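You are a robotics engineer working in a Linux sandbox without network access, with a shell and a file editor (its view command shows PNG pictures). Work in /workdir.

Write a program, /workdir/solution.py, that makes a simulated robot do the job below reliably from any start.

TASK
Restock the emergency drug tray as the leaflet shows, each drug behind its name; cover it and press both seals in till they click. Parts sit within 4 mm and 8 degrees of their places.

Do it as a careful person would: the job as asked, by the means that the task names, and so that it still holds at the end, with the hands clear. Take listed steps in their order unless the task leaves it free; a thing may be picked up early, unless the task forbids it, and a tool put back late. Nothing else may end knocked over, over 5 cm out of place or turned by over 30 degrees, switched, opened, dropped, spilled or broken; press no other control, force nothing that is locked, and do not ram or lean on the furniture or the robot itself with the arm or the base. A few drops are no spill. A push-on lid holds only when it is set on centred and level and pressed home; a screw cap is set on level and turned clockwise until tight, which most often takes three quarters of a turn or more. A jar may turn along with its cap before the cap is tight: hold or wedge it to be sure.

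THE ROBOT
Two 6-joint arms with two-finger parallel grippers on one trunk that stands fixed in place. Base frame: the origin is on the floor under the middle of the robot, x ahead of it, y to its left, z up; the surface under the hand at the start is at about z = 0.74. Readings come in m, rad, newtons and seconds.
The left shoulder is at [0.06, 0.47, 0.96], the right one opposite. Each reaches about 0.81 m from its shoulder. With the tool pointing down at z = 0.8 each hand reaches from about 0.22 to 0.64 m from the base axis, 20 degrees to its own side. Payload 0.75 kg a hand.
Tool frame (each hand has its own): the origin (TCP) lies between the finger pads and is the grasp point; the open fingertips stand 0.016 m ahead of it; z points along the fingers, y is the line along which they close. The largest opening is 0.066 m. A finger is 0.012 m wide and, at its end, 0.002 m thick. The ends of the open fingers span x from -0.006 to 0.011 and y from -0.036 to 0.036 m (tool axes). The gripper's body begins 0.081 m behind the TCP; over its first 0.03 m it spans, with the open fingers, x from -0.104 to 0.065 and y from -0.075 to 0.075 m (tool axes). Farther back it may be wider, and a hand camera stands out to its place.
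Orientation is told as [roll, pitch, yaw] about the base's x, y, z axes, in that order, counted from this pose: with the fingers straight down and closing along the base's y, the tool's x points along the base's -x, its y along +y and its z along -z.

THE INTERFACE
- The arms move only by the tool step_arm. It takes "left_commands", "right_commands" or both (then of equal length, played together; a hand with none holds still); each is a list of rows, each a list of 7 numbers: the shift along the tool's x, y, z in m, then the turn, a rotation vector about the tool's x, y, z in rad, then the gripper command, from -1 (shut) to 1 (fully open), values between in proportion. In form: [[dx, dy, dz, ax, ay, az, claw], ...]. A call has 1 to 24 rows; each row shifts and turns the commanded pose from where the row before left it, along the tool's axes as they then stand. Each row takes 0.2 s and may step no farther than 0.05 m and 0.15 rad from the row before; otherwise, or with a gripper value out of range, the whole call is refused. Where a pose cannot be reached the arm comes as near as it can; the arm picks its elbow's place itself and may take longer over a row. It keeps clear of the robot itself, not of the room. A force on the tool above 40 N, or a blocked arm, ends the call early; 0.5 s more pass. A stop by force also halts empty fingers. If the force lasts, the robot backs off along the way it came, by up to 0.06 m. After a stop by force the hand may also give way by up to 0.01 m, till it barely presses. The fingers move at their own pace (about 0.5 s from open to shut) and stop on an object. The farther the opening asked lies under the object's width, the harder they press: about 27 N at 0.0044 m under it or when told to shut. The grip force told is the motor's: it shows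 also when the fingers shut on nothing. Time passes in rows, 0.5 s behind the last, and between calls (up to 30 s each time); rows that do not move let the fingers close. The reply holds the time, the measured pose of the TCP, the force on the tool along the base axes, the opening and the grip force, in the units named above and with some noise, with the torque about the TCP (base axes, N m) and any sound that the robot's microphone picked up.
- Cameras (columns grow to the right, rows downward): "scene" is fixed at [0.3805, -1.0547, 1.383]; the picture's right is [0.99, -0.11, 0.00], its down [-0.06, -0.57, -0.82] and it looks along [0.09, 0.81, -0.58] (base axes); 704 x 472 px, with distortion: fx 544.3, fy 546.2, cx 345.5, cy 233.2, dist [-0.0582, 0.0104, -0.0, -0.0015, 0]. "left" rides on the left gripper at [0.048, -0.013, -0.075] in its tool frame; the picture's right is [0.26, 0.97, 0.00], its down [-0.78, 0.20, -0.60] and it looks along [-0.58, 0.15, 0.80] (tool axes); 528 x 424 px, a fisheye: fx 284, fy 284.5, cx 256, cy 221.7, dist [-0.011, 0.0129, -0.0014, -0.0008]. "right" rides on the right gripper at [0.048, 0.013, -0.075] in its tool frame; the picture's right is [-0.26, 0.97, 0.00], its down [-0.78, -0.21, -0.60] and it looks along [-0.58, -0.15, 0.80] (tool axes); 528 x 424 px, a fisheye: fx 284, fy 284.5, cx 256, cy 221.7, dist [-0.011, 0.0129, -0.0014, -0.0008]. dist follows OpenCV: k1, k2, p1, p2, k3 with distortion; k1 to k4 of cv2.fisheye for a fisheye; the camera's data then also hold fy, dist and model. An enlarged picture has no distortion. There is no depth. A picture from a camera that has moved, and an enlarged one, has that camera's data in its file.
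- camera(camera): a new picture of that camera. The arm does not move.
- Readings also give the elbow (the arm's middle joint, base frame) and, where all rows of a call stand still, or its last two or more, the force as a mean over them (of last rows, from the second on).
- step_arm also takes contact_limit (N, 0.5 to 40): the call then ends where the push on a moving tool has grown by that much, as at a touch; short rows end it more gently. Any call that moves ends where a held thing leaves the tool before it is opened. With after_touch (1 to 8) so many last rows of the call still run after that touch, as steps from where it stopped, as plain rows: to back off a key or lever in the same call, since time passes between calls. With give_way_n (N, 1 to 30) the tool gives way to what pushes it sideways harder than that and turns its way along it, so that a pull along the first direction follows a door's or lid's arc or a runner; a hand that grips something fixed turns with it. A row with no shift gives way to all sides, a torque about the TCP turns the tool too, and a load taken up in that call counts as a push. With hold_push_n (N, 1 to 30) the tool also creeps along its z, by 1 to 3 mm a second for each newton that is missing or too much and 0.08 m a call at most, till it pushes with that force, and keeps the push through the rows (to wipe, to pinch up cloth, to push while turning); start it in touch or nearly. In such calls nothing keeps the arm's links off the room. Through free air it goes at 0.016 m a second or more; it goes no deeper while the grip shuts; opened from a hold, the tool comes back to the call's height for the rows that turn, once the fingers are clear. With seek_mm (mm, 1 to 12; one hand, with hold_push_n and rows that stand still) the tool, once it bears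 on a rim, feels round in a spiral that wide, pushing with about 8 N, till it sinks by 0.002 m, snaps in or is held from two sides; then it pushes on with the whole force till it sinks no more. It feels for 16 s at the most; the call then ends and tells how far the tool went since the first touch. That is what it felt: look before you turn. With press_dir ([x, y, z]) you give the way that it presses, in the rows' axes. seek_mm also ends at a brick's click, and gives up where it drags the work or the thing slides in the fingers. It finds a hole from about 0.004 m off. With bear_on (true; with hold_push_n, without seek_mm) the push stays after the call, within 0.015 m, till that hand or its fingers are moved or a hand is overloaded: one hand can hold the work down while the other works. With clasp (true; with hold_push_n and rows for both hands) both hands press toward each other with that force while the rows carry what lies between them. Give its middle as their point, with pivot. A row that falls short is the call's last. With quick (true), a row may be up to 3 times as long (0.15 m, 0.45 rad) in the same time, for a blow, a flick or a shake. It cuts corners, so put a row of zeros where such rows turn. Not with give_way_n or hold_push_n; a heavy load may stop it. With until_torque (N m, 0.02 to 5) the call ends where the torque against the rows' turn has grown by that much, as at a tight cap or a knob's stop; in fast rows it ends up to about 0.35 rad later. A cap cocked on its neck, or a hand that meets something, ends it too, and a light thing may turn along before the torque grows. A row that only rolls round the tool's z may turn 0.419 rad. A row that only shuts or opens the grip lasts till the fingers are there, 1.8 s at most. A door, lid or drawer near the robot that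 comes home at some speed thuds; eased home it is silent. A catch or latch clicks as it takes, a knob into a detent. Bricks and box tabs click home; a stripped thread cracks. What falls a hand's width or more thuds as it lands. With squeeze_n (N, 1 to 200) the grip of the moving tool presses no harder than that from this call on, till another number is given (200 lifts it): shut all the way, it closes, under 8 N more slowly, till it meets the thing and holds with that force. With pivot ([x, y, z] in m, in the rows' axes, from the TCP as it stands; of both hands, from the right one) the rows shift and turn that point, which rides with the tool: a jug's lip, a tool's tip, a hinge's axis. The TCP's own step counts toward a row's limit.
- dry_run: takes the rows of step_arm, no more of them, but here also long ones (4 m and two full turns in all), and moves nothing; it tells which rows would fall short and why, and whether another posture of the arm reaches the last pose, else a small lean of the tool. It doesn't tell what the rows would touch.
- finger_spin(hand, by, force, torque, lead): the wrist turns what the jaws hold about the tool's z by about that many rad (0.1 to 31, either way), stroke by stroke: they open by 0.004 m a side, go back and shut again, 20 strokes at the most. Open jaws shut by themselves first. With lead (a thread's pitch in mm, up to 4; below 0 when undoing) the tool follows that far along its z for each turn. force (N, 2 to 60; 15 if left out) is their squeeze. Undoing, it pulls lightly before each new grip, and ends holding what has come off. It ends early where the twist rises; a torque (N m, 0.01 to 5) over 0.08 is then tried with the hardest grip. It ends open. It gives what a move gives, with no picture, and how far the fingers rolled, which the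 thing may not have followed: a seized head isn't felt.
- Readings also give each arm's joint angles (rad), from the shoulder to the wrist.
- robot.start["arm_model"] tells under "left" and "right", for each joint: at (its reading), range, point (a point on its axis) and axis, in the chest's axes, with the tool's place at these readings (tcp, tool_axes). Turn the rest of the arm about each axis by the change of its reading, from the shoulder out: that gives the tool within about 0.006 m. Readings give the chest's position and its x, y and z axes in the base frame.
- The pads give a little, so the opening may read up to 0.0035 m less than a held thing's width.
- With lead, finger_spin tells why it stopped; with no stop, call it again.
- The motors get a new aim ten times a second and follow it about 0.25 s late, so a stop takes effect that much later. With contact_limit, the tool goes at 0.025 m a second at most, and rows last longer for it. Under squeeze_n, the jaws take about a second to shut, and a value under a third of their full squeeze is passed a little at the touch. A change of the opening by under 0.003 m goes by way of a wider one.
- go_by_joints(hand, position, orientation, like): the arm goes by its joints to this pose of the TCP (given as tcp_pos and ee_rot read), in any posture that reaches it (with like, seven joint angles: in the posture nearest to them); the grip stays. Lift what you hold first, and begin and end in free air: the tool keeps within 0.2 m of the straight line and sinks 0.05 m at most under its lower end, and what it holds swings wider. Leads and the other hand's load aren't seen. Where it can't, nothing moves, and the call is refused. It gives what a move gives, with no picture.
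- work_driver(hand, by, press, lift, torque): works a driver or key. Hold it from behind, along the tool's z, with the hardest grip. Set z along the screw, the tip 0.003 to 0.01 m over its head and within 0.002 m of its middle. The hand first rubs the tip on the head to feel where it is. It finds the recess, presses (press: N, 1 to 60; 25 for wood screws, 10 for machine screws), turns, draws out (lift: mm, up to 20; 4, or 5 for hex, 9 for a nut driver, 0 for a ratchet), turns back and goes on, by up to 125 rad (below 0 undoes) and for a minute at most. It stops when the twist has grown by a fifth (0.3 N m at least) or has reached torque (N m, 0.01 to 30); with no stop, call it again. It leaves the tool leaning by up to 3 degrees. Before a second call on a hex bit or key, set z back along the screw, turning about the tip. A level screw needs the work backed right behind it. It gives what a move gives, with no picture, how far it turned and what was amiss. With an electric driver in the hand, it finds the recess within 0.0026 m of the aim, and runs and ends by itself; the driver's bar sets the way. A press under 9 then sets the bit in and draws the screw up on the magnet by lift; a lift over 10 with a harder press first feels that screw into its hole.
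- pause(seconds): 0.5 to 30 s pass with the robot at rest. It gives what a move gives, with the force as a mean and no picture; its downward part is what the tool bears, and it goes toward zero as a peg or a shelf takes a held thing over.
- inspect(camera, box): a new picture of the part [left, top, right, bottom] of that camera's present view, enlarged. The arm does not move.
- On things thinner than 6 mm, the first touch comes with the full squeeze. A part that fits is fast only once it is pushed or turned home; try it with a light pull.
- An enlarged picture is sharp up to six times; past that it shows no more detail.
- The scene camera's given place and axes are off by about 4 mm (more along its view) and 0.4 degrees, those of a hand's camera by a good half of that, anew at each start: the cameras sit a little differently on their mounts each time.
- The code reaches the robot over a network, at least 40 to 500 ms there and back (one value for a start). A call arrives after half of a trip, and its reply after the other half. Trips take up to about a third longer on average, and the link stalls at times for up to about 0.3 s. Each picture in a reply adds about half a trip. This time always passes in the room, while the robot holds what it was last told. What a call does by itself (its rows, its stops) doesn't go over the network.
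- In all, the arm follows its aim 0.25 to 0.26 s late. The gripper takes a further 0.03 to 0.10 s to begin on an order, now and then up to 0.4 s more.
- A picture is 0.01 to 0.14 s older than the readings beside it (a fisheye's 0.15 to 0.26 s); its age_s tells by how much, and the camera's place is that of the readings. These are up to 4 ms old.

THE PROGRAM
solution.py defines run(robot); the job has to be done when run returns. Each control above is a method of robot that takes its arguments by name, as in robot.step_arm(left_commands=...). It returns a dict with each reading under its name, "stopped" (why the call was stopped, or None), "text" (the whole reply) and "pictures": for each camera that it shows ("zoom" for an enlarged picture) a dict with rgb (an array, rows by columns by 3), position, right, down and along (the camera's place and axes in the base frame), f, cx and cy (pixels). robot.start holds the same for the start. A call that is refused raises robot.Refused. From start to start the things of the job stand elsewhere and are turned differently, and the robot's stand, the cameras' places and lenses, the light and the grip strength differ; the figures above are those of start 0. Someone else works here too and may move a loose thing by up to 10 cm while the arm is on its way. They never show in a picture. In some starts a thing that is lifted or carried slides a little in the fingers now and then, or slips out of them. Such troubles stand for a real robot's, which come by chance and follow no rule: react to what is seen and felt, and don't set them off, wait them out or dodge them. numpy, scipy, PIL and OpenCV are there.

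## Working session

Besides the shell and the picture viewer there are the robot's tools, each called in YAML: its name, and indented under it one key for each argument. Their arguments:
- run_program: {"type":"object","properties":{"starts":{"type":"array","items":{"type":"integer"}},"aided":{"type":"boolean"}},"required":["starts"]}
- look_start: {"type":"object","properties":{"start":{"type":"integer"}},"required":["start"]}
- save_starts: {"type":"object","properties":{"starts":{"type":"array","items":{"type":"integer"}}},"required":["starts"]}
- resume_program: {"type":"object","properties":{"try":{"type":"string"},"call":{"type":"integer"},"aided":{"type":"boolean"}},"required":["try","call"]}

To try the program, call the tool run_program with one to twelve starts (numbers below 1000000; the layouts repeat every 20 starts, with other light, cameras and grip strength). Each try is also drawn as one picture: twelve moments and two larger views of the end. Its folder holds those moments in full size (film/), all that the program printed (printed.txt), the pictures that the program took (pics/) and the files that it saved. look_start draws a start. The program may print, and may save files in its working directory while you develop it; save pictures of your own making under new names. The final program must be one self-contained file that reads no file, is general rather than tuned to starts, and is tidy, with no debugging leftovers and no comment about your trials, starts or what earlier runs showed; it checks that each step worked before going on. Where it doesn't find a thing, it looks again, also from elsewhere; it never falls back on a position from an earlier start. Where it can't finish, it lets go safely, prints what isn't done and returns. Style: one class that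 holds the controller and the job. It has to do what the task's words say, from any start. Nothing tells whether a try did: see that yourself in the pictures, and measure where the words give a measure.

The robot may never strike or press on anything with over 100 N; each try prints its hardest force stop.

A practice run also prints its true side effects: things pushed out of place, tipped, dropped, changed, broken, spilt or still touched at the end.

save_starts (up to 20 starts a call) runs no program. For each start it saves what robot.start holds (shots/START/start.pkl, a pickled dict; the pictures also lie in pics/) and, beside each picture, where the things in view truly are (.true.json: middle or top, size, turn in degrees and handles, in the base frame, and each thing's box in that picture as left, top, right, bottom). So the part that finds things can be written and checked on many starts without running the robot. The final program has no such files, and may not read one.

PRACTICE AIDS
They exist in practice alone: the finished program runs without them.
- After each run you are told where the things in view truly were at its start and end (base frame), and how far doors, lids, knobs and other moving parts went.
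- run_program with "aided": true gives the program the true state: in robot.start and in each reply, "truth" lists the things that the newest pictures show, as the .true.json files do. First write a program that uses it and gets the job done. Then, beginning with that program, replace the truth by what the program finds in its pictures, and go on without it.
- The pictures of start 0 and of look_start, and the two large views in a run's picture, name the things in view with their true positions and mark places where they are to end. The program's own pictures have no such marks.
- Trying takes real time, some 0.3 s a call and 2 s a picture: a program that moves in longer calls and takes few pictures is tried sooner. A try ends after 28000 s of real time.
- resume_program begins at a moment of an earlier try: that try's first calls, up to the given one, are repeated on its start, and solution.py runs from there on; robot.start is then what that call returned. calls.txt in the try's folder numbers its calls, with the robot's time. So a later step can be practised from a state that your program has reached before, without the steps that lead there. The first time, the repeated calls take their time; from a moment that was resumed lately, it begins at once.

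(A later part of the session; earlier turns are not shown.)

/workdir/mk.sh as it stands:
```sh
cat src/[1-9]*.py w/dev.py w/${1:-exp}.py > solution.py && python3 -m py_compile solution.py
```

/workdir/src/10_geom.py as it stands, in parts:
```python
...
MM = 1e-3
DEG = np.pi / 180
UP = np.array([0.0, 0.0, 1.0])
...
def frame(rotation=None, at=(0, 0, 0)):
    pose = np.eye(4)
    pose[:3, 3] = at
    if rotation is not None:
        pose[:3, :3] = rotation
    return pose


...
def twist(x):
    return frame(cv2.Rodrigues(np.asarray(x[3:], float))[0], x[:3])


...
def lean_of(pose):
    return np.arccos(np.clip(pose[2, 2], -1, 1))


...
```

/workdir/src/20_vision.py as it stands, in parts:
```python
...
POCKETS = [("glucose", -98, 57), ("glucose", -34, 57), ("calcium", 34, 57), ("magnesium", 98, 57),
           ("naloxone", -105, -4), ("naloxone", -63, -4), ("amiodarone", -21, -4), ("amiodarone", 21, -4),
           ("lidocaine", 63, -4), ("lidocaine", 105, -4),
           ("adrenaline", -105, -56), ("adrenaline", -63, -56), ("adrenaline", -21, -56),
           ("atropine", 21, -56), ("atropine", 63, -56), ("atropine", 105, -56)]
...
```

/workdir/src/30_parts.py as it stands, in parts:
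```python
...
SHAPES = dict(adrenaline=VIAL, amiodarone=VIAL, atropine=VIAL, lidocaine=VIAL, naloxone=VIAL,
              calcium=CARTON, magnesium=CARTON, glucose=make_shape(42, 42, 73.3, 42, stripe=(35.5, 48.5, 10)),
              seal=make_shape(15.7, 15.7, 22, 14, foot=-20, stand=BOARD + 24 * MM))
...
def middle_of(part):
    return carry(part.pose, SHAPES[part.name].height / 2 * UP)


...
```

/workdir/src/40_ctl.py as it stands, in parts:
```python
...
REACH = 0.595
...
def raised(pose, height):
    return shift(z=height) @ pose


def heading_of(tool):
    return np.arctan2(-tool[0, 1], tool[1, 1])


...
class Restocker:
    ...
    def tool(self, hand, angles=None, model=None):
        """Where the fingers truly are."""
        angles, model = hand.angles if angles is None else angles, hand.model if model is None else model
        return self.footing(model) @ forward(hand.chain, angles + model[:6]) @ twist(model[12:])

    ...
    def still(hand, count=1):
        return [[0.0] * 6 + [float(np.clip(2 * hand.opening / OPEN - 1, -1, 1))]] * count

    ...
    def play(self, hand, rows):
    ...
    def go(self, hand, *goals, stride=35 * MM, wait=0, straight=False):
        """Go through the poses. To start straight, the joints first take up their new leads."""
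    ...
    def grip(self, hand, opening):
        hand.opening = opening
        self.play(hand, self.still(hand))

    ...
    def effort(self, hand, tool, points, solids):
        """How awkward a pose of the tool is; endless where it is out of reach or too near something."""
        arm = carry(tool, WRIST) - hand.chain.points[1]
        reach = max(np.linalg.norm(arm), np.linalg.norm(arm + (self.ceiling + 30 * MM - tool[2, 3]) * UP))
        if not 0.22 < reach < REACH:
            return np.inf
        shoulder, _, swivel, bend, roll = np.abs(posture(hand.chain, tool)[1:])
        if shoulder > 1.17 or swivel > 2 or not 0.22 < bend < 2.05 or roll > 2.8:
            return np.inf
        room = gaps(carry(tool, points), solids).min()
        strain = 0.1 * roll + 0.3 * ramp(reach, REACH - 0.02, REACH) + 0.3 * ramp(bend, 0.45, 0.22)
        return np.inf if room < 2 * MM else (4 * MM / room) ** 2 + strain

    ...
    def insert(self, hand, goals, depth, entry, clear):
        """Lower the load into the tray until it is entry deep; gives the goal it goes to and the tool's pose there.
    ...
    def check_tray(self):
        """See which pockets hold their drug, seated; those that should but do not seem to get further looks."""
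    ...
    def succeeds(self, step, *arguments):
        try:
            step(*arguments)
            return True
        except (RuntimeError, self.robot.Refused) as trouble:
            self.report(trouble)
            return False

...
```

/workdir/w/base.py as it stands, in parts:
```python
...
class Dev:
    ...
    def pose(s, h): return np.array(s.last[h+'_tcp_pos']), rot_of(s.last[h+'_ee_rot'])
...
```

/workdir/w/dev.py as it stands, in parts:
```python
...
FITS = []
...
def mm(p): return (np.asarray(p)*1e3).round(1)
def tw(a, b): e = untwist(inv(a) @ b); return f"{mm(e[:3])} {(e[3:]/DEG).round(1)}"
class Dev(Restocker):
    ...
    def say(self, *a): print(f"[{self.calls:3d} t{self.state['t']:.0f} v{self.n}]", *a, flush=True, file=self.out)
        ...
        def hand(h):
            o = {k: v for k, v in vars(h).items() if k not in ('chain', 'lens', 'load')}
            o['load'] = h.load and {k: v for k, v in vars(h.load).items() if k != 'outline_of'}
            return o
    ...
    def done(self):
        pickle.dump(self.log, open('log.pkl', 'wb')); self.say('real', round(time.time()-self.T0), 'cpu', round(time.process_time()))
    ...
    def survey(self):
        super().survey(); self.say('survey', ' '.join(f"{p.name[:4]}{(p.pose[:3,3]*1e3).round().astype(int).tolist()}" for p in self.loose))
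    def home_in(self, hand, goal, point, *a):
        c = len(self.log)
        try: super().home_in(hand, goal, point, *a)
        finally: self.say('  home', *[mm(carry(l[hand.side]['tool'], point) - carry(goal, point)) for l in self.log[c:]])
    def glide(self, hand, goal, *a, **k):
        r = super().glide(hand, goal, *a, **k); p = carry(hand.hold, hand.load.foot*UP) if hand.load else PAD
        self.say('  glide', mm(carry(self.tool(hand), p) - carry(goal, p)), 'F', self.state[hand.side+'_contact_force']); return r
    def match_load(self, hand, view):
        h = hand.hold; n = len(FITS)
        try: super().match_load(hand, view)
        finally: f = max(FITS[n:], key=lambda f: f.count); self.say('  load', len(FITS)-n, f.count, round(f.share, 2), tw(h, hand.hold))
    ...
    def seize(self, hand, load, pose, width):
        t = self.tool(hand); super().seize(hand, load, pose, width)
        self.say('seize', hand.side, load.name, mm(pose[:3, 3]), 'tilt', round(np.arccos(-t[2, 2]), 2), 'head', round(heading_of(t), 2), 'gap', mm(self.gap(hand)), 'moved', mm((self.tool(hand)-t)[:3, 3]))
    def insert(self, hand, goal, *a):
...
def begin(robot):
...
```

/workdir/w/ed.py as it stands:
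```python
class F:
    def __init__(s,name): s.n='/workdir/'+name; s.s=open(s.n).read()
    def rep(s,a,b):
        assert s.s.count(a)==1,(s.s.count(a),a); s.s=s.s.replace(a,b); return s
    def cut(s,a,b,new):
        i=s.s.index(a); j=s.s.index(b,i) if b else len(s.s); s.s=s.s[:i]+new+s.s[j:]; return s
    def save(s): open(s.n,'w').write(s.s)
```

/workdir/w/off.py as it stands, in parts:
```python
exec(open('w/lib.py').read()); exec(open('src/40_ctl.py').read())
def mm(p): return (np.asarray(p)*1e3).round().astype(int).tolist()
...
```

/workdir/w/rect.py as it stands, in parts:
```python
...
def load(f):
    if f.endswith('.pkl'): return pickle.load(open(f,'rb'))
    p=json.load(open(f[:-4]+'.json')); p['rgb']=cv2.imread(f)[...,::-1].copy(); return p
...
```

```bash
cd /workdir && python3 - <<'E'
import sys; sys.path.insert(0,'w')
from ed import F
f=F('src/40_ctl.py')
f.rep("        if not 0.22 < reach < REACH:\n","        if not 0.22 < reach < REACH or tool[2, 2] > -0.35:\n").save()
f=F('w/dev.py')
f.rep('''f"{p.name[:4]}{(p.pose[:3,3]*1e3).round().astype(int).tolist()}" for p in self.loose))''','''f"{p.name[:4]}{(p.pose[:3,3]*1e3).round().astype(int).tolist()}" for p in self.loose))
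        for p in self.loose:
            if p.astray: self.say('ASTRAY', p.name, mm(middle_of(p)), 'lean', round(lean_of(p.pose)/DEG), 'head', round(np.arctan2(p.pose[1, 2], p.pose[0, 2])/DEG), 'worth', round(p.worth))
        if any(map(self.missing, SHAPES)): self.say('MISSING', list(filter(self.missing, SHAPES)))
    def is_still_there(self, hand, part):
        b = part.pose; r = super().is_still_there(hand, part)
        if part.astray: self.say('  ASTRAY look', r, FITS[-1].count, round(FITS[-1].share, 2), tw(b, part.pose))
        return r
    def set_down(self, hand, goals):
        a = hand.load.astray; super().set_down(hand, goals)
        if a: t = self.tool(hand); self.say('  ASTRAY set down', mm(self.loose[-1].pose[:3, 3]), 'lean', round(lean_of(self.loose[-1].pose)/DEG), 'tilt', round(np.sign(-t[2, 0])*np.arccos(-t[2, 2]), 2), 'head', round(heading_of(t), 2))''')
f.rep("self.say('seize', hand.side,","self.say('seize' + ' ASTRAY' * load.astray, hand.side,").rep("round(np.arccos(-t[2, 2]), 2), 'head', round(heading_of(t), 2), 'gap'","round(np.sign(-t[2, 0])*np.arccos(-t[2, 2]), 2), 'head', round(heading_of(t), 2), 'gap'")
f.save()
E
cat > w/drop.py <<'E'
class Stop(Exception): pass
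def run(robot):
    rng = np.random.default_rng(int(abs(robot.start['right_tcp_pos'][0]*1e4 + robot.start['left_tcp_pos'][1]*1e7)))
    victim, height, off, ang = rng.choice([1, 1, 1, 2, 2, 3, 4, 5]), rng.uniform(.02, .06), rng.uniform(.005, .012), rng.uniform(0, 2*np.pi)
    lean = rng.uniform(0, .35)
    count = [0]
    def pick(self, hand, part, goals):
        Restocker.pick(self, hand, part, goals); count[0] += 1
        if count[0] == victim:
            self.say('DROP', part.name, hand.side, mm(height), mm(off), round(ang/DEG), round(lean, 2))
            self.go(hand, raised(self.tool(hand), height), stride=20*MM)
            t = self.tool(hand); d = np.array([np.cos(ang), np.sin(ang), 0])
            self.succeeds(self.go, hand, frame(twist([0, 0, 0, *(np.cross(UP, d)*lean*(part.name != 'glucose' or .4))])[:3, :3] @ t[:3, :3], t[:3, 3] + off*d))
            o = hand.opening; hand.opening = hand.load.held + 8*MM; self.play(hand, self.still(hand, 2)); self.grip(hand, 0)
    def stock(self, pocket):
        if count[0] >= victim and POCKETS.index(pocket) >= 4 and not any(p.astray for p in self.loose): self.check_tray(); raise Stop
        Restocker.stock(self, pocket)
    Dev.pick, Dev.stock = pick, stock
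    d = begin(robot)
    try: d.run()
    except Stop: print('stopped with', len(d.stocked), 'stocked')
    except Exception: traceback.print_exc(file=d.out)
    finally: d.done()
E
sh mk.sh drop
```

```text
(no output)
```

run_program:
  starts: [0,1,2,3,4,5,6,7,28,29]
  aided: true

```text
start 0: the program ran to its end; ended at 121 s after 68 calls; force stops 0; side effects: crash large0 is still touched; picture: runs/022_start0/film.png
truly, at the start (base frame, m): emergency drug tray middle [0.503, -0.254, 0.757], turned -98.0 degrees; adrenaline vial middle [0.383, -0.026, 0.772], turned -115.0 degrees; adrenaline vial middle [0.328, 0.028, 0.772], turned -78.0 degrees; adrenaline vial middle [0.438, 0.082, 0.772], turned -91.0 degrees; atropine vial middle [0.383, 0.136, 0.772], turned -104.0 degrees; atropine vial middle [0.438, -0.026, 0.772], turned -67.0 degrees; atropine vial middle [0.328, 0.136, 0.772], turned -80.0 degrees; naloxone vial middle [0.383, 0.082, 0.772], turned -93.0 degrees; naloxone vial middle [0.438, 0.028, 0.772], turned -106.0 degrees; amiodarone vial middle [0.328, -0.026, 0.772], turned -69.0 degrees; amiodarone vial middle [0.438, 0.136, 0.772], turned -82.0 degrees; lidocaine vial middle [0.328, 0.082, 0.772], turned -95.0 degrees; lidocaine vial middle [0.383, 0.028, 0.772], turned -108.0 degrees; glucose vial middle [0.503, 0.127, 0.782], turned -98.0 degrees; calcium carton middle [0.573, 0.125, 0.779], turned -85.0 degrees; glucose vial middle [0.503, 0.052, 0.782], turned -78.0 degrees
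truly, at the end (base frame, m): emergency drug tray middle [0.503, -0.254, 0.757], turned -98.0 degrees; adrenaline vial middle [0.382, -0.026, 0.772], turned -115.0 degrees; adrenaline vial middle [0.327, 0.028, 0.772], turned -78.0 degrees; adrenaline vial middle [0.438, 0.082, 0.772], turned -91.0 degrees; atropine vial middle [0.383, 0.136, 0.772], turned -104.0 degrees; atropine vial middle [0.437, -0.026, 0.772], turned -67.0 degrees; atropine vial middle [0.328, 0.136, 0.772], turned -80.0 degrees; naloxone vial middle [0.383, 0.082, 0.772], turned -93.0 degrees; naloxone vial middle [0.437, 0.028, 0.772], turned -106.0 degrees; amiodarone vial middle [0.327, -0.026, 0.772], turned -69.0 degrees; amiodarone vial middle [0.438, 0.136, 0.772], turned -82.0 degrees; lidocaine vial middle [0.328, 0.082, 0.772], turned -95.0 degrees; lidocaine vial middle [0.382, 0.028, 0.772], turned -108.0 degrees; glucose vial middle [0.308, -0.092, 0.776], turned -128.0 degrees; calcium carton middle [0.573, 0.125, 0.779], turned -85.0 degrees; glucose vial middle [0.573, -0.163, 0.79], turned -93.0 degrees

start 1: the program ran to its end; ended at 128 s after 69 calls; force stops 0; side effects: crash large0 is still touched; picture: runs/022_start1/film.png
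truly, at the start (base frame, m): emergency drug tray middle [0.475, -0.274, 0.757], turned -87.0 degrees; adrenaline vial middle [0.383, -0.026, 0.772], turned -115.0 degrees; adrenaline vial middle [0.328, 0.028, 0.772], turned -78.0 degrees; adrenaline vial middle [0.438, 0.082, 0.772], turned -91.0 degrees; atropine vial middle [0.383, 0.136, 0.772], turned -104.0 degrees; atropine vial middle [0.438, -0.026, 0.772], turned -67.0 degrees; atropine vial middle [0.328, 0.136, 0.772], turned -80.0 degrees; naloxone vial middle [0.383, 0.082, 0.772], turned -93.0 degrees; naloxone vial middle [0.438, 0.028, 0.772], turned -106.0 degrees; amiodarone vial middle [0.328, -0.026, 0.772], turned -69.0 degrees; amiodarone vial middle [0.438, 0.136, 0.772], turned -82.0 degrees; lidocaine vial middle [0.328, 0.082, 0.772], turned -95.0 degrees; lidocaine vial middle [0.383, 0.028, 0.772], turned -108.0 degrees; glucose vial middle [0.503, 0.127, 0.782], turned -98.0 degrees; calcium carton middle [0.573, 0.125, 0.779], turned -85.0 degrees; glucose vial middle [0.503, 0.052, 0.782], turned -78.0 degrees
truly, at the end (base frame, m): emergency drug tray middle [0.475, -0.274, 0.757], turned -87.0 degrees; adrenaline vial middle [0.383, -0.026, 0.772], turned -115.0 degrees; adrenaline vial middle [0.328, 0.028, 0.772], turned -78.0 degrees; adrenaline vial middle [0.438, 0.082, 0.772], turned -91.0 degrees; atropine vial middle [0.383, 0.136, 0.772], turned -104.0 degrees; atropine vial middle [0.438, -0.026, 0.772], turned -67.0 degrees; atropine vial middle [0.328, 0.136, 0.772], turned -80.0 degrees; naloxone vial middle [0.383, 0.082, 0.772], turned -93.0 degrees; naloxone vial middle [0.438, 0.028, 0.772], turned -106.0 degrees; amiodarone vial middle [0.328, -0.026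, 0.772], turned -69.0 degrees; amiodarone vial middle [0.438, 0.136, 0.772], turned -82.0 degrees; lidocaine vial middle [0.328, 0.082, 0.772], turned -95.0 degrees; lidocaine vial middle [0.383, 0.028, 0.772], turned -108.0 degrees; glucose vial middle [0.309, -0.09, 0.777], turned -98.0 degrees; calcium carton middle [0.573, 0.125, 0.779], turned -85.0 degrees; glucose vial middle [0.526, -0.173, 0.79], turned -74.0 degrees

start 2: the program ran to its end; ended at 347 s after 153 calls; force stops 0; side effects: crash large0 is still touched; picture: runs/022_start2/film.png
truly, at the start (base frame, m): emergency drug tray middle [0.499, -0.261, 0.757], turned -90.0 degrees; adrenaline vial middle [0.383, -0.026, 0.772], turned -115.0 degrees; adrenaline vial middle [0.328, 0.028, 0.772], turned -78.0 degrees; adrenaline vial middle [0.438, 0.082, 0.772], turned -91.0 degrees; atropine vial middle [0.383, 0.136, 0.772], turned -104.0 degrees; atropine vial middle [0.438, -0.026, 0.772], turned -67.0 degrees; atropine vial middle [0.328, 0.136, 0.772], turned -80.0 degrees; naloxone vial middle [0.383, 0.082, 0.772], turned -93.0 degrees; naloxone vial middle [0.438, 0.028, 0.772], turned -106.0 degrees; amiodarone vial middle [0.328, -0.026, 0.772], turned -69.0 degrees; amiodarone vial middle [0.438, 0.136, 0.772], turned -82.0 degrees; lidocaine vial middle [0.328, 0.082, 0.772], turned -95.0 degrees; lidocaine vial middle [0.383, 0.028, 0.772], turned -108.0 degrees; glucose vial middle [0.503, 0.127, 0.782], turned -98.0 degrees; calcium carton middle [0.573, 0.125, 0.779], turned -85.0 degrees; glucose vial middle [0.503, 0.052, 0.782], turned -78.0 degrees
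truly, at the end (base frame, m): emergency drug tray middle [0.499, -0.261, 0.757], turned -90.0 degrees; adrenaline vial middle [0.383, -0.026, 0.772], turned -115.0 degrees; adrenaline vial middle [0.328, 0.028, 0.772], turned -78.0 degrees; adrenaline vial middle [0.438, 0.082, 0.772], turned -91.0 degrees; atropine vial middle [0.383, 0.136, 0.772], turned -104.0 degrees; atropine vial middle [0.438, -0.026, 0.772], turned -67.0 degrees; atropine vial middle [0.328, 0.136, 0.772], turned -80.0 degrees; naloxone vial middle [0.383, 0.082, 0.772], turned -93.0 degrees; naloxone vial middle [0.438, 0.028, 0.772], turned -106.0 degrees; amiodarone vial middle [0.328, -0.026, 0.772], turned -69.0 degrees; amiodarone vial middle [0.438, 0.136, 0.772], turned -82.0 degrees; lidocaine vial middle [0.328, 0.082, 0.772], turned -95.0 degrees; lidocaine vial middle [0.383, 0.028, 0.772], turned -108.0 degrees; glucose vial middle [0.307, -0.09, 0.761], turned -113.0 degrees; calcium carton middle [0.626, 0.132, 0.757], turned -75.0 degrees; glucose vial middle [0.557, -0.163, 0.79], turned -78.0 degrees
Trouble: the glucose slipped out of the fingers
Trouble: something is in the left hand's way

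start 3: the program ran to its end; ended at 141 s after 73 calls; force stops 0; side effects: crash large0 is still touched; picture: runs/022_start3/film.png
truly, at the start (base frame, m): emergency drug tray middle [0.459, -0.256, 0.757], turned -94.0 degrees; adrenaline vial middle [0.383, -0.026, 0.772], turned -115.0 degrees; adrenaline vial middle [0.328, 0.028, 0.772], turned -78.0 degrees; adrenaline vial middle [0.438, 0.082, 0.772], turned -91.0 degrees; atropine vial middle [0.383, 0.136, 0.772], turned -104.0 degrees; atropine vial middle [0.438, -0.026, 0.772], turned -67.0 degrees; atropine vial middle [0.328, 0.136, 0.772], turned -80.0 degrees; naloxone vial middle [0.383, 0.082, 0.772], turned -93.0 degrees; naloxone vial middle [0.438, 0.028, 0.772], turned -106.0 degrees; amiodarone vial middle [0.328, -0.026, 0.772], turned -69.0 degrees; amiodarone vial middle [0.438, 0.136, 0.772], turned -82.0 degrees; lidocaine vial middle [0.328, 0.082, 0.772], turned -95.0 degrees; lidocaine vial middle [0.383, 0.028, 0.772], turned -108.0 degrees; glucose vial middle [0.503, 0.127, 0.782], turned -98.0 degrees; calcium carton middle [0.573, 0.125, 0.779], turned -85.0 degrees; glucose vial middle [0.503, 0.052, 0.782], turned -78.0 degrees
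truly, at the end (base frame, m): emergency drug tray middle [0.459, -0.256, 0.757], turned -94.0 degrees; adrenaline vial middle [0.383, -0.025, 0.772], turned -115.0 degrees; adrenaline vial middle [0.328, 0.028, 0.772], turned -78.0 degrees; adrenaline vial middle [0.438, 0.083, 0.772], turned -91.0 degrees; atropine vial middle [0.382, 0.137, 0.772], turned -104.0 degrees; atropine vial middle [0.438, -0.025, 0.772], turned -67.0 degrees; atropine vial middle [0.327, 0.136, 0.772], turned -80.0 degrees; naloxone vial middle [0.383, 0.083, 0.772], turned -93.0 degrees; naloxone vial middle [0.438, 0.029, 0.772], turned -106.0 degrees; amiodarone vial middle [0.328, -0.026, 0.772], turned -69.0 degrees; amiodarone vial middle [0.437, 0.137, 0.772], turned -82.0 degrees; lidocaine vial middle [0.327, 0.082, 0.772], turned -95.0 degrees; lidocaine vial middle [0.383, 0.029, 0.772], turned -108.0 degrees; glucose vial middle [0.306, -0.09, 0.777], turned -98.0 degrees; calcium carton middle [0.572, 0.126, 0.779], turned -85.0 degrees; glucose vial middle [0.521, -0.161, 0.79], turned -81.0 degrees

start 4: the program ran to its end; ended at 214 s after 94 calls; force stops 0; side effects: crash large0 is still touched; picture: runs/022_start4/film.png
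truly, at the start (base frame, m): emergency drug tray middle [0.479, -0.244, 0.757], turned -88.0 degrees; adrenaline vial middle [0.383, -0.026, 0.772], turned -115.0 degrees; adrenaline vial middle [0.328, 0.028, 0.772], turned -78.0 degrees; adrenaline vial middle [0.438, 0.082, 0.772], turned -91.0 degrees; atropine vial middle [0.383, 0.136, 0.772], turned -104.0 degrees; atropine vial middle [0.438, -0.026, 0.772], turned -67.0 degrees; atropine vial middle [0.328, 0.136, 0.772], turned -80.0 degrees; naloxone vial middle [0.383, 0.082, 0.772], turned -93.0 degrees; naloxone vial middle [0.438, 0.028, 0.772], turned -106.0 degrees; amiodarone vial middle [0.328, -0.026, 0.772], turned -69.0 degrees; amiodarone vial middle [0.438, 0.136, 0.772], turned -82.0 degrees; lidocaine vial middle [0.328, 0.082, 0.772], turned -95.0 degrees; lidocaine vial middle [0.383, 0.028, 0.772], turned -108.0 degrees; glucose vial middle [0.503, 0.127, 0.782], turned -98.0 degrees; calcium carton middle [0.573, 0.125, 0.779], turned -85.0 degrees; glucose vial middle [0.503, 0.052, 0.782], turned -78.0 degrees
truly, at the end (base frame, m): emergency drug tray middle [0.479, -0.244, 0.757], turned -88.0 degrees; adrenaline vial middle [0.382, -0.026, 0.772], turned -115.0 degrees; adrenaline vial middle [0.327, 0.028, 0.772], turned -78.0 degrees; adrenaline vial middle [0.437, 0.082, 0.772], turned -91.0 degrees; atropine vial middle [0.382, 0.136, 0.772], turned -104.0 degrees; atropine vial middle [0.437, -0.026, 0.772], turned -67.0 degrees; atropine vial middle [0.327, 0.136, 0.772], turned -80.0 degrees; naloxone vial middle [0.382, 0.082, 0.772], turned -93.0 degrees; naloxone vial middle [0.437, 0.028, 0.772], turned -106.0 degrees; amiodarone vial middle [0.327, -0.026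, 0.772], turned -69.0 degrees; amiodarone vial middle [0.437, 0.136, 0.772], turned -82.0 degrees; lidocaine vial middle [0.327, 0.082, 0.772], turned -95.0 degrees; lidocaine vial middle [0.382, 0.028, 0.772], turned -108.0 degrees; glucose vial middle [0.309, -0.088, 0.776], turned -102.0 degrees; calcium carton middle [0.572, 0.124, 0.779], turned -85.0 degrees; glucose vial middle [0.544, 0.039, 0.77], turned -114.0 degrees
Trouble: the glucose slipped out of the fingers

start 5: the program ran to its end; ended at 120 s after 67 calls; force stops 0; side effects: crash large0 is still touched; picture: runs/022_start5/film.png
truly, at the start (base frame, m): emergency drug tray middle [0.447, -0.264, 0.757], turned -76.0 degrees; adrenaline vial middle [0.383, -0.026, 0.772], turned -115.0 degrees; adrenaline vial middle [0.328, 0.028, 0.772], turned -78.0 degrees; adrenaline vial middle [0.438, 0.082, 0.772], turned -91.0 degrees; atropine vial middle [0.383, 0.136, 0.772], turned -104.0 degrees; atropine vial middle [0.438, -0.026, 0.772], turned -67.0 degrees; atropine vial middle [0.328, 0.136, 0.772], turned -80.0 degrees; naloxone vial middle [0.383, 0.082, 0.772], turned -93.0 degrees; naloxone vial middle [0.438, 0.028, 0.772], turned -106.0 degrees; amiodarone vial middle [0.328, -0.026, 0.772], turned -69.0 degrees; amiodarone vial middle [0.438, 0.136, 0.772], turned -82.0 degrees; lidocaine vial middle [0.328, 0.082, 0.772], turned -95.0 degrees; lidocaine vial middle [0.383, 0.028, 0.772], turned -108.0 degrees; glucose vial middle [0.503, 0.127, 0.782], turned -98.0 degrees; calcium carton middle [0.573, 0.125, 0.779], turned -85.0 degrees; glucose vial middle [0.503, 0.052, 0.782], turned -78.0 degrees
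truly, at the end (base frame, m): emergency drug tray middle [0.447, -0.264, 0.757], turned -76.0 degrees; adrenaline vial middle [0.383, -0.026, 0.772], turned -115.0 degrees; adrenaline vial middle [0.328, 0.028, 0.772], turned -78.0 degrees; adrenaline vial middle [0.438, 0.082, 0.772], turned -91.0 degrees; atropine vial middle [0.383, 0.136, 0.772], turned -104.0 degrees; atropine vial middle [0.438, -0.026, 0.772], turned -67.0 degrees; atropine vial middle [0.328, 0.136, 0.772], turned -80.0 degrees; naloxone vial middle [0.383, 0.082, 0.772], turned -93.0 degrees; naloxone vial middle [0.438, 0.028, 0.772], turned -106.0 degrees; amiodarone vial middle [0.328, -0.026, 0.772], turned -69.0 degrees; amiodarone vial middle [0.438, 0.136, 0.772], turned -82.0 degrees; lidocaine vial middle [0.328, 0.082, 0.772], turned -95.0 degrees; lidocaine vial middle [0.383, 0.028, 0.772], turned -108.0 degrees; glucose vial middle [0.306, -0.093, 0.776], turned -102.0 degrees; calcium carton middle [0.573, 0.125, 0.779], turned -85.0 degrees; glucose vial middle [0.477, -0.156, 0.79], turned -64.0 degrees

start 6: the program ran to its end; ended at 140 s after 69 calls; force stops 0; side effects: crash large0 is still touched; picture: runs/022_start6/film.png
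truly, at the start (base frame, m): emergency drug tray middle [0.46, -0.252, 0.757], turned -90.0 degrees; adrenaline vial middle [0.383, -0.026, 0.772], turned -115.0 degrees; adrenaline vial middle [0.328, 0.028, 0.772], turned -78.0 degrees; adrenaline vial middle [0.438, 0.082, 0.772], turned -91.0 degrees; atropine vial middle [0.383, 0.136, 0.772], turned -104.0 degrees; atropine vial middle [0.438, -0.026, 0.772], turned -67.0 degrees; atropine vial middle [0.328, 0.136, 0.772], turned -80.0 degrees; naloxone vial middle [0.383, 0.082, 0.772], turned -93.0 degrees; naloxone vial middle [0.438, 0.028, 0.772], turned -106.0 degrees; amiodarone vial middle [0.328, -0.026, 0.772], turned -69.0 degrees; amiodarone vial middle [0.438, 0.136, 0.772], turned -82.0 degrees; lidocaine vial middle [0.328, 0.082, 0.772], turned -95.0 degrees; lidocaine vial middle [0.383, 0.028, 0.772], turned -108.0 degrees; glucose vial middle [0.503, 0.127, 0.782], turned -98.0 degrees; calcium carton middle [0.573, 0.125, 0.779], turned -85.0 degrees; glucose vial middle [0.503, 0.052, 0.782], turned -78.0 degrees
truly, at the end (base frame, m): emergency drug tray middle [0.46, -0.252, 0.757], turned -90.0 degrees; adrenaline vial middle [0.383, -0.026, 0.772], turned -115.0 degrees; adrenaline vial middle [0.328, 0.028, 0.772], turned -78.0 degrees; adrenaline vial middle [0.438, 0.082, 0.772], turned -91.0 degrees; atropine vial middle [0.383, 0.136, 0.772], turned -104.0 degrees; atropine vial middle [0.438, -0.026, 0.772], turned -67.0 degrees; atropine vial middle [0.328, 0.136, 0.772], turned -80.0 degrees; naloxone vial middle [0.383, 0.082, 0.772], turned -93.0 degrees; naloxone vial middle [0.438, 0.028, 0.772], turned -106.0 degrees; amiodarone vial middle [0.328, -0.026,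 0.772], turned -69.0 degrees; amiodarone vial middle [0.438, 0.136, 0.772], turned -82.0 degrees; lidocaine vial middle [0.328, 0.082, 0.772], turned -95.0 degrees; lidocaine vial middle [0.383, 0.028, 0.772], turned -108.0 degrees; glucose vial middle [0.3, -0.088, 0.777], turned -97.0 degrees; calcium carton middle [0.573, 0.125, 0.779], turned -85.0 degrees; glucose vial middle [0.517, -0.153, 0.79], turned -78.0 degrees

start 7: the program ran to its end; ended at 316 s after 149 calls; force stops 0; side effects: crash large0 broken; picture: runs/022_start7/film.png
truly, at the start (base frame, m): emergency drug tray middle [0.464, -0.252, 0.757], turned -88.0 degrees; adrenaline vial middle [0.383, -0.026, 0.772], turned -115.0 degrees; adrenaline vial middle [0.328, 0.028, 0.772], turned -78.0 degrees; adrenaline vial middle [0.438, 0.082, 0.772], turned -91.0 degrees; atropine vial middle [0.383, 0.136, 0.772], turned -104.0 degrees; atropine vial middle [0.438, -0.026, 0.772], turned -67.0 degrees; atropine vial middle [0.328, 0.136, 0.772], turned -80.0 degrees; naloxone vial middle [0.383, 0.082, 0.772], turned -93.0 degrees; naloxone vial middle [0.438, 0.028, 0.772], turned -106.0 degrees; amiodarone vial middle [0.328, -0.026, 0.772], turned -69.0 degrees; amiodarone vial middle [0.438, 0.136, 0.772], turned -82.0 degrees; lidocaine vial middle [0.328, 0.082, 0.772], turned -95.0 degrees; lidocaine vial middle [0.383, 0.028, 0.772], turned -108.0 degrees; glucose vial middle [0.503, 0.127, 0.782], turned -98.0 degrees; calcium carton middle [0.573, 0.125, 0.779], turned -85.0 degrees; glucose vial middle [0.503, 0.052, 0.782], turned -78.0 degrees
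truly, at the end (base frame, m): emergency drug tray middle [0.464, -0.252, 0.757], turned -88.0 degrees; adrenaline vial middle [0.383, -0.026, 0.772], turned -115.0 degrees; adrenaline vial middle [0.328, 0.028, 0.772], turned -78.0 degrees; adrenaline vial middle [0.438, 0.082, 0.772], turned -91.0 degrees; atropine vial middle [0.383, 0.136, 0.772], turned -104.0 degrees; atropine vial middle [0.438, -0.026, 0.772], turned -67.0 degrees; atropine vial middle [0.328, 0.136, 0.772], turned -80.0 degrees; naloxone vial middle [0.383, 0.082, 0.772], turned -93.0 degrees; naloxone vial middle [0.438, 0.028, 0.772], turned -106.0 degrees; amiodarone vial middle [0.328, -0.026, 0.772], turned -69.0 degrees; amiodarone vial middle [0.438, 0.136, 0.772], turned -82.0 degrees; lidocaine vial middle [0.328, 0.082, 0.772], turned -95.0 degrees; lidocaine vial middle [0.383, 0.028, 0.772], turned -108.0 degrees; glucose vial middle [-7.415, 19.939, -60.0], turned -108.0 degrees; calcium carton middle [0.623, 0.128, 0.757], turned -86.0 degrees; glucose vial middle [0.518, -0.153, 0.79], turned -63.0 degrees
Trouble: the glucose slipped out of the fingers
Trouble: no glucose is to be seen
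Trouble: no glucose is to be seen
Trouble: no glucose is to be seen
Not done: glucose into its pocket, calcium into its pocket, magnesium into its pocket, naloxone into its pocket, naloxone into its pocket, amiodarone into its pocket, amiodarone into its pocket, lidocaine into its pocket, lidocaine into its pocket, adrenaline into its pocket, adrenaline into its pocket, adrenaline into its pocket, atropine into its pocket, atropine into its pocket, atropine into its pocket, the cover onto the tray, a seal into its lug, a seal into its lug

start 28: the program ran to its end; ended at 135 s after 70 calls; force stops 0; side effects: crash large0 is still touched; picture: runs/022_start28/film.png
truly, at the start (base frame, m): emergency drug tray middle [0.451, -0.27, 0.757], turned -92.0 degrees; adrenaline vial middle [0.383, -0.026, 0.772], turned -115.0 degrees; adrenaline vial middle [0.328, 0.028, 0.772], turned -78.0 degrees; adrenaline vial middle [0.438, 0.082, 0.772], turned -91.0 degrees; atropine vial middle [0.383, 0.136, 0.772], turned -104.0 degrees; atropine vial middle [0.438, -0.026, 0.772], turned -67.0 degrees; atropine vial middle [0.328, 0.136, 0.772], turned -80.0 degrees; naloxone vial middle [0.383, 0.082, 0.772], turned -93.0 degrees; naloxone vial middle [0.438, 0.028, 0.772], turned -106.0 degrees; amiodarone vial middle [0.328, -0.026, 0.772], turned -69.0 degrees; amiodarone vial middle [0.438, 0.136, 0.772], turned -82.0 degrees; lidocaine vial middle [0.328, 0.082, 0.772], turned -95.0 degrees; lidocaine vial middle [0.383, 0.028, 0.772], turned -108.0 degrees; glucose vial middle [0.503, 0.127, 0.782], turned -98.0 degrees; calcium carton middle [0.573, 0.125, 0.779], turned -85.0 degrees; glucose vial middle [0.503, 0.052, 0.782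], turned -78.0 degrees
truly, at the end (base frame, m): emergency drug tray middle [0.451, -0.27, 0.757], turned -92.0 degrees; adrenaline vial middle [0.383, -0.026, 0.772], turned -115.0 degrees; adrenaline vial middle [0.328, 0.028, 0.772], turned -78.0 degrees; adrenaline vial middle [0.438, 0.082, 0.772], turned -91.0 degrees; atropine vial middle [0.383, 0.136, 0.772], turned -104.0 degrees; atropine vial middle [0.438, -0.026, 0.772], turned -67.0 degrees; atropine vial middle [0.328, 0.136, 0.772], turned -80.0 degrees; naloxone vial middle [0.383, 0.082, 0.772], turned -93.0 degrees; naloxone vial middle [0.438, 0.028, 0.772], turned -106.0 degrees; amiodarone vial middle [0.328, -0.026, 0.772], turned -69.0 degrees; amiodarone vial middle [0.438, 0.136, 0.772], turned -82.0 degrees; lidocaine vial middle [0.328, 0.082, 0.772], turned -95.0 degrees; lidocaine vial middle [0.383, 0.028, 0.772], turned -108.0 degrees; glucose vial middle [0.303, -0.087, 0.777], turned -98.0 degrees; calcium carton middle [0.573, 0.125, 0.779], turned -85.0 degrees; glucose vial middle [0.512, -0.174, 0.79], turned -70.0 degrees

start 29: the program ran to its end; ended at 339 s after 164 calls; force stops 0; side effects: none; picture: runs/022_start29/film.png
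truly, at the start (base frame, m): emergency drug tray middle [0.453, -0.245, 0.757], turned -92.0 degrees; adrenaline vial middle [0.383, -0.026, 0.772], turned -115.0 degrees; adrenaline vial middle [0.328, 0.028, 0.772], turned -78.0 degrees; adrenaline vial middle [0.438, 0.082, 0.772], turned -91.0 degrees; atropine vial middle [0.383, 0.136, 0.772], turned -104.0 degrees; atropine vial middle [0.438, -0.026, 0.772], turned -67.0 degrees; atropine vial middle [0.328, 0.136, 0.772], turned -80.0 degrees; naloxone vial middle [0.383, 0.082, 0.772], turned -93.0 degrees; naloxone vial middle [0.438, 0.028, 0.772], turned -106.0 degrees; amiodarone vial middle [0.328, -0.026, 0.772], turned -69.0 degrees; amiodarone vial middle [0.438, 0.136, 0.772], turned -82.0 degrees; lidocaine vial middle [0.328, 0.082, 0.772], turned -95.0 degrees; lidocaine vial middle [0.383, 0.028, 0.772], turned -108.0 degrees; glucose vial middle [0.503, 0.127, 0.782], turned -98.0 degrees; calcium carton middle [0.573, 0.125, 0.779], turned -85.0 degrees; glucose vial middle [0.503, 0.052, 0.782], turned -78.0 degrees
truly, at the end (base frame, m): emergency drug tray middle [0.453, -0.245, 0.757], turned -92.0 degrees; adrenaline vial middle [0.382, -0.026, 0.772], turned -115.0 degrees; adrenaline vial middle [0.327, 0.028, 0.772], turned -78.0 degrees; adrenaline vial middle [0.437, 0.082, 0.772], turned -91.0 degrees; atropine vial middle [0.383, 0.136, 0.772], turned -104.0 degrees; atropine vial middle [0.437, -0.026, 0.772], turned -67.0 degrees; atropine vial middle [0.328, 0.136, 0.772], turned -80.0 degrees; naloxone vial middle [0.382, 0.082, 0.772], turned -93.0 degrees; naloxone vial middle [0.437, 0.028, 0.772], turned -106.0 degrees; amiodarone vial middle [0.327, -0.026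, 0.772], turned -69.0 degrees; amiodarone vial middle [0.438, 0.136, 0.772], turned -82.0 degrees; lidocaine vial middle [0.327, 0.082, 0.772], turned -95.0 degrees; lidocaine vial middle [0.382, 0.028, 0.772], turned -108.0 degrees; glucose vial middle [0.542, 0.148, 0.77], turned -37.0 degrees; calcium carton middle [0.576, 0.122, 0.779], turned -89.0 degrees; glucose vial middle [0.512, -0.148, 0.79], turned -80.0 degrees
Trouble: the glucose slipped out of the fingers
Trouble: there is no way to take the glucose
Trouble: there is no way to take the glucose
Trouble: there is no way to take the glucose
Not done: glucose into its pocket, calcium into its pocket, magnesium into its pocket, naloxone into its pocket, naloxone into its pocket, amiodarone into its pocket, amiodarone into its pocket, lidocaine into its pocket, lidocaine into its pocket, adrenaline into its pocket, adrenaline into its pocket, adrenaline into its pocket, atropine into its pocket, atropine into its pocket, atropine into its pocket, the cover onto the tray, a seal into its lug, a seal into its lug
```

```bash
cd /workdir; ls; ls runs | tail -15; for s in 0 1 2; do echo == $s; tail -25 runs/022_start$s/out.txt; done
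```

```text
__pycache__
mk.sh
pics
runs
shots
solution.py
src
start0
w
020_start7
021_start1
021_start3
021_start4
021_start7
022_start0
022_start1
022_start2
022_start28
022_start29
022_start3
022_start4
022_start5
022_start6
022_start7
== 0
  File "solution.py", line 1555, in work
    self.fill_tray()
    ~~~~~~~~~~~~~~^^
  File "solution.py", line 1540, in fill_tray
    self.stock(pocket)
    ~~~~~~~~~~^^^^^^^^
  File "solution.py", line 1730, in stock
    Restocker.stock(self, pocket)
    ~~~~~~~~~~~~~~~^^^^^^^^^^^^^^
  File "solution.py", line 1380, in stock
    hand = self.fetch(name, self.on_tray(goals))
  File "solution.py", line 1247, in fetch
    self.pick(hand, part, goals)
    ~~~~~~~~~^^^^^^^^^^^^^^^^^^^
  File "solution.py", line 1721, in pick
    Restocker.pick(self, hand, part, goals); count[0] += 1
    ~~~~~~~~~~~~~~^^^^^^^^^^^^^^^^^^^^^^^^^
  File "solution.py", line 1277, in pick
    self.seize(hand, load, part.pose, breadth(shape, hold))
    ~~~~~~~~~~^^^^^^^^^^^^^^^^^^^^^^^^^^^^^^^^^^^^^^^^^^^^^
  File "solution.py", line 1679, in seize
    self.say('seize' + ' ASTRAY' * load.astray, hand.side, load.name, mm(pose[:3, 3]), 'tilt', round(np.sign(-t[2, 0])*np.arccos(-t[2, 2]), 2), 'head', round(heading_of(t), 2), 'gap', mm(self.gap(hand)), 'moved', mm((self.tool(hand)-t)[:3, 3]))
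                       ~~~~~~~~~~^~~~~~~~~~~~~
TypeError: can't multiply sequence by non-int of type 'numpy.bool'
[ 68 t121 v18] real 205 cpu 23
== 1
  File "solution.py", line 1555, in work
    self.fill_tray()
    ~~~~~~~~~~~~~~^^
  File "solution.py", line 1540, in fill_tray
    self.stock(pocket)
    ~~~~~~~~~~^^^^^^^^
  File "solution.py", line 1730, in stock
    Restocker.stock(self, pocket)
    ~~~~~~~~~~~~~~~^^^^^^^^^^^^^^
  File "solution.py", line 1380, in stock
    hand = self.fetch(name, self.on_tray(goals))
  File "solution.py", line 1247, in fetch
    self.pick(hand, part, goals)
    ~~~~~~~~~^^^^^^^^^^^^^^^^^^^
  File "solution.py", line 1721, in pick
    Restocker.pick(self, hand, part, goals); count[0] += 1
    ~~~~~~~~~~~~~~^^^^^^^^^^^^^^^^^^^^^^^^^
  File "solution.py", line 1277, in pick
    self.seize(hand, load, part.pose, breadth(shape, hold))
    ~~~~~~~~~~^^^^^^^^^^^^^^^^^^^^^^^^^^^^^^^^^^^^^^^^^^^^^
  File "solution.py", line 1679, in seize
    self.say('seize' + ' ASTRAY' * load.astray, hand.side, load.name, mm(pose[:3, 3]), 'tilt', round(np.sign(-t[2, 0])*np.arccos(-t[2, 2]), 2), 'head', round(heading_of(t), 2), 'gap', mm(self.gap(hand)), 'moved', mm((self.tool(hand)-t)[:3, 3]))
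                       ~~~~~~~~~~^~~~~~~~~~~~~
TypeError: can't multiply sequence by non-int of type 'numpy.bool'
[ 69 t128 v18] real 207 cpu 24
== 2
  File "solution.py", line 1555, in work
    self.fill_tray()
    ~~~~~~~~~~~~~~^^
  File "solution.py", line 1540, in fill_tray
    self.stock(pocket)
    ~~~~~~~~~~^^^^^^^^
  File "solution.py", line 1730, in stock
    Restocker.stock(self, pocket)
    ~~~~~~~~~~~~~~~^^^^^^^^^^^^^^
  File "solution.py", line 1380, in stock
    hand = self.fetch(name, self.on_tray(goals))
  File "solution.py", line 1255, in fetch
    self.pick(hand, part, spots)
    ~~~~~~~~~^^^^^^^^^^^^^^^^^^^
  File "solution.py", line 1721, in pick
    Restocker.pick(self, hand, part, goals); count[0] += 1
    ~~~~~~~~~~~~~~^^^^^^^^^^^^^^^^^^^^^^^^^
  File "solution.py", line 1277, in pick
    self.seize(hand, load, part.pose, breadth(shape, hold))
    ~~~~~~~~~~^^^^^^^^^^^^^^^^^^^^^^^^^^^^^^^^^^^^^^^^^^^^^
  File "solution.py", line 1679, in seize
    self.say('seize' + ' ASTRAY' * load.astray, hand.side, load.name, mm(pose[:3, 3]), 'tilt', round(np.sign(-t[2, 0])*np.arccos(-t[2, 2]), 2), 'head', round(heading_of(t), 2), 'gap', mm(self.gap(hand)), 'moved', mm((self.tool(hand)-t)[:3, 3]))
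                       ~~~~~~~~~~^~~~~~~~~~~~~
TypeError: can't multiply sequence by non-int of type 'numpy.bool'
[153 t347 v48] real 465 cpu 89
```

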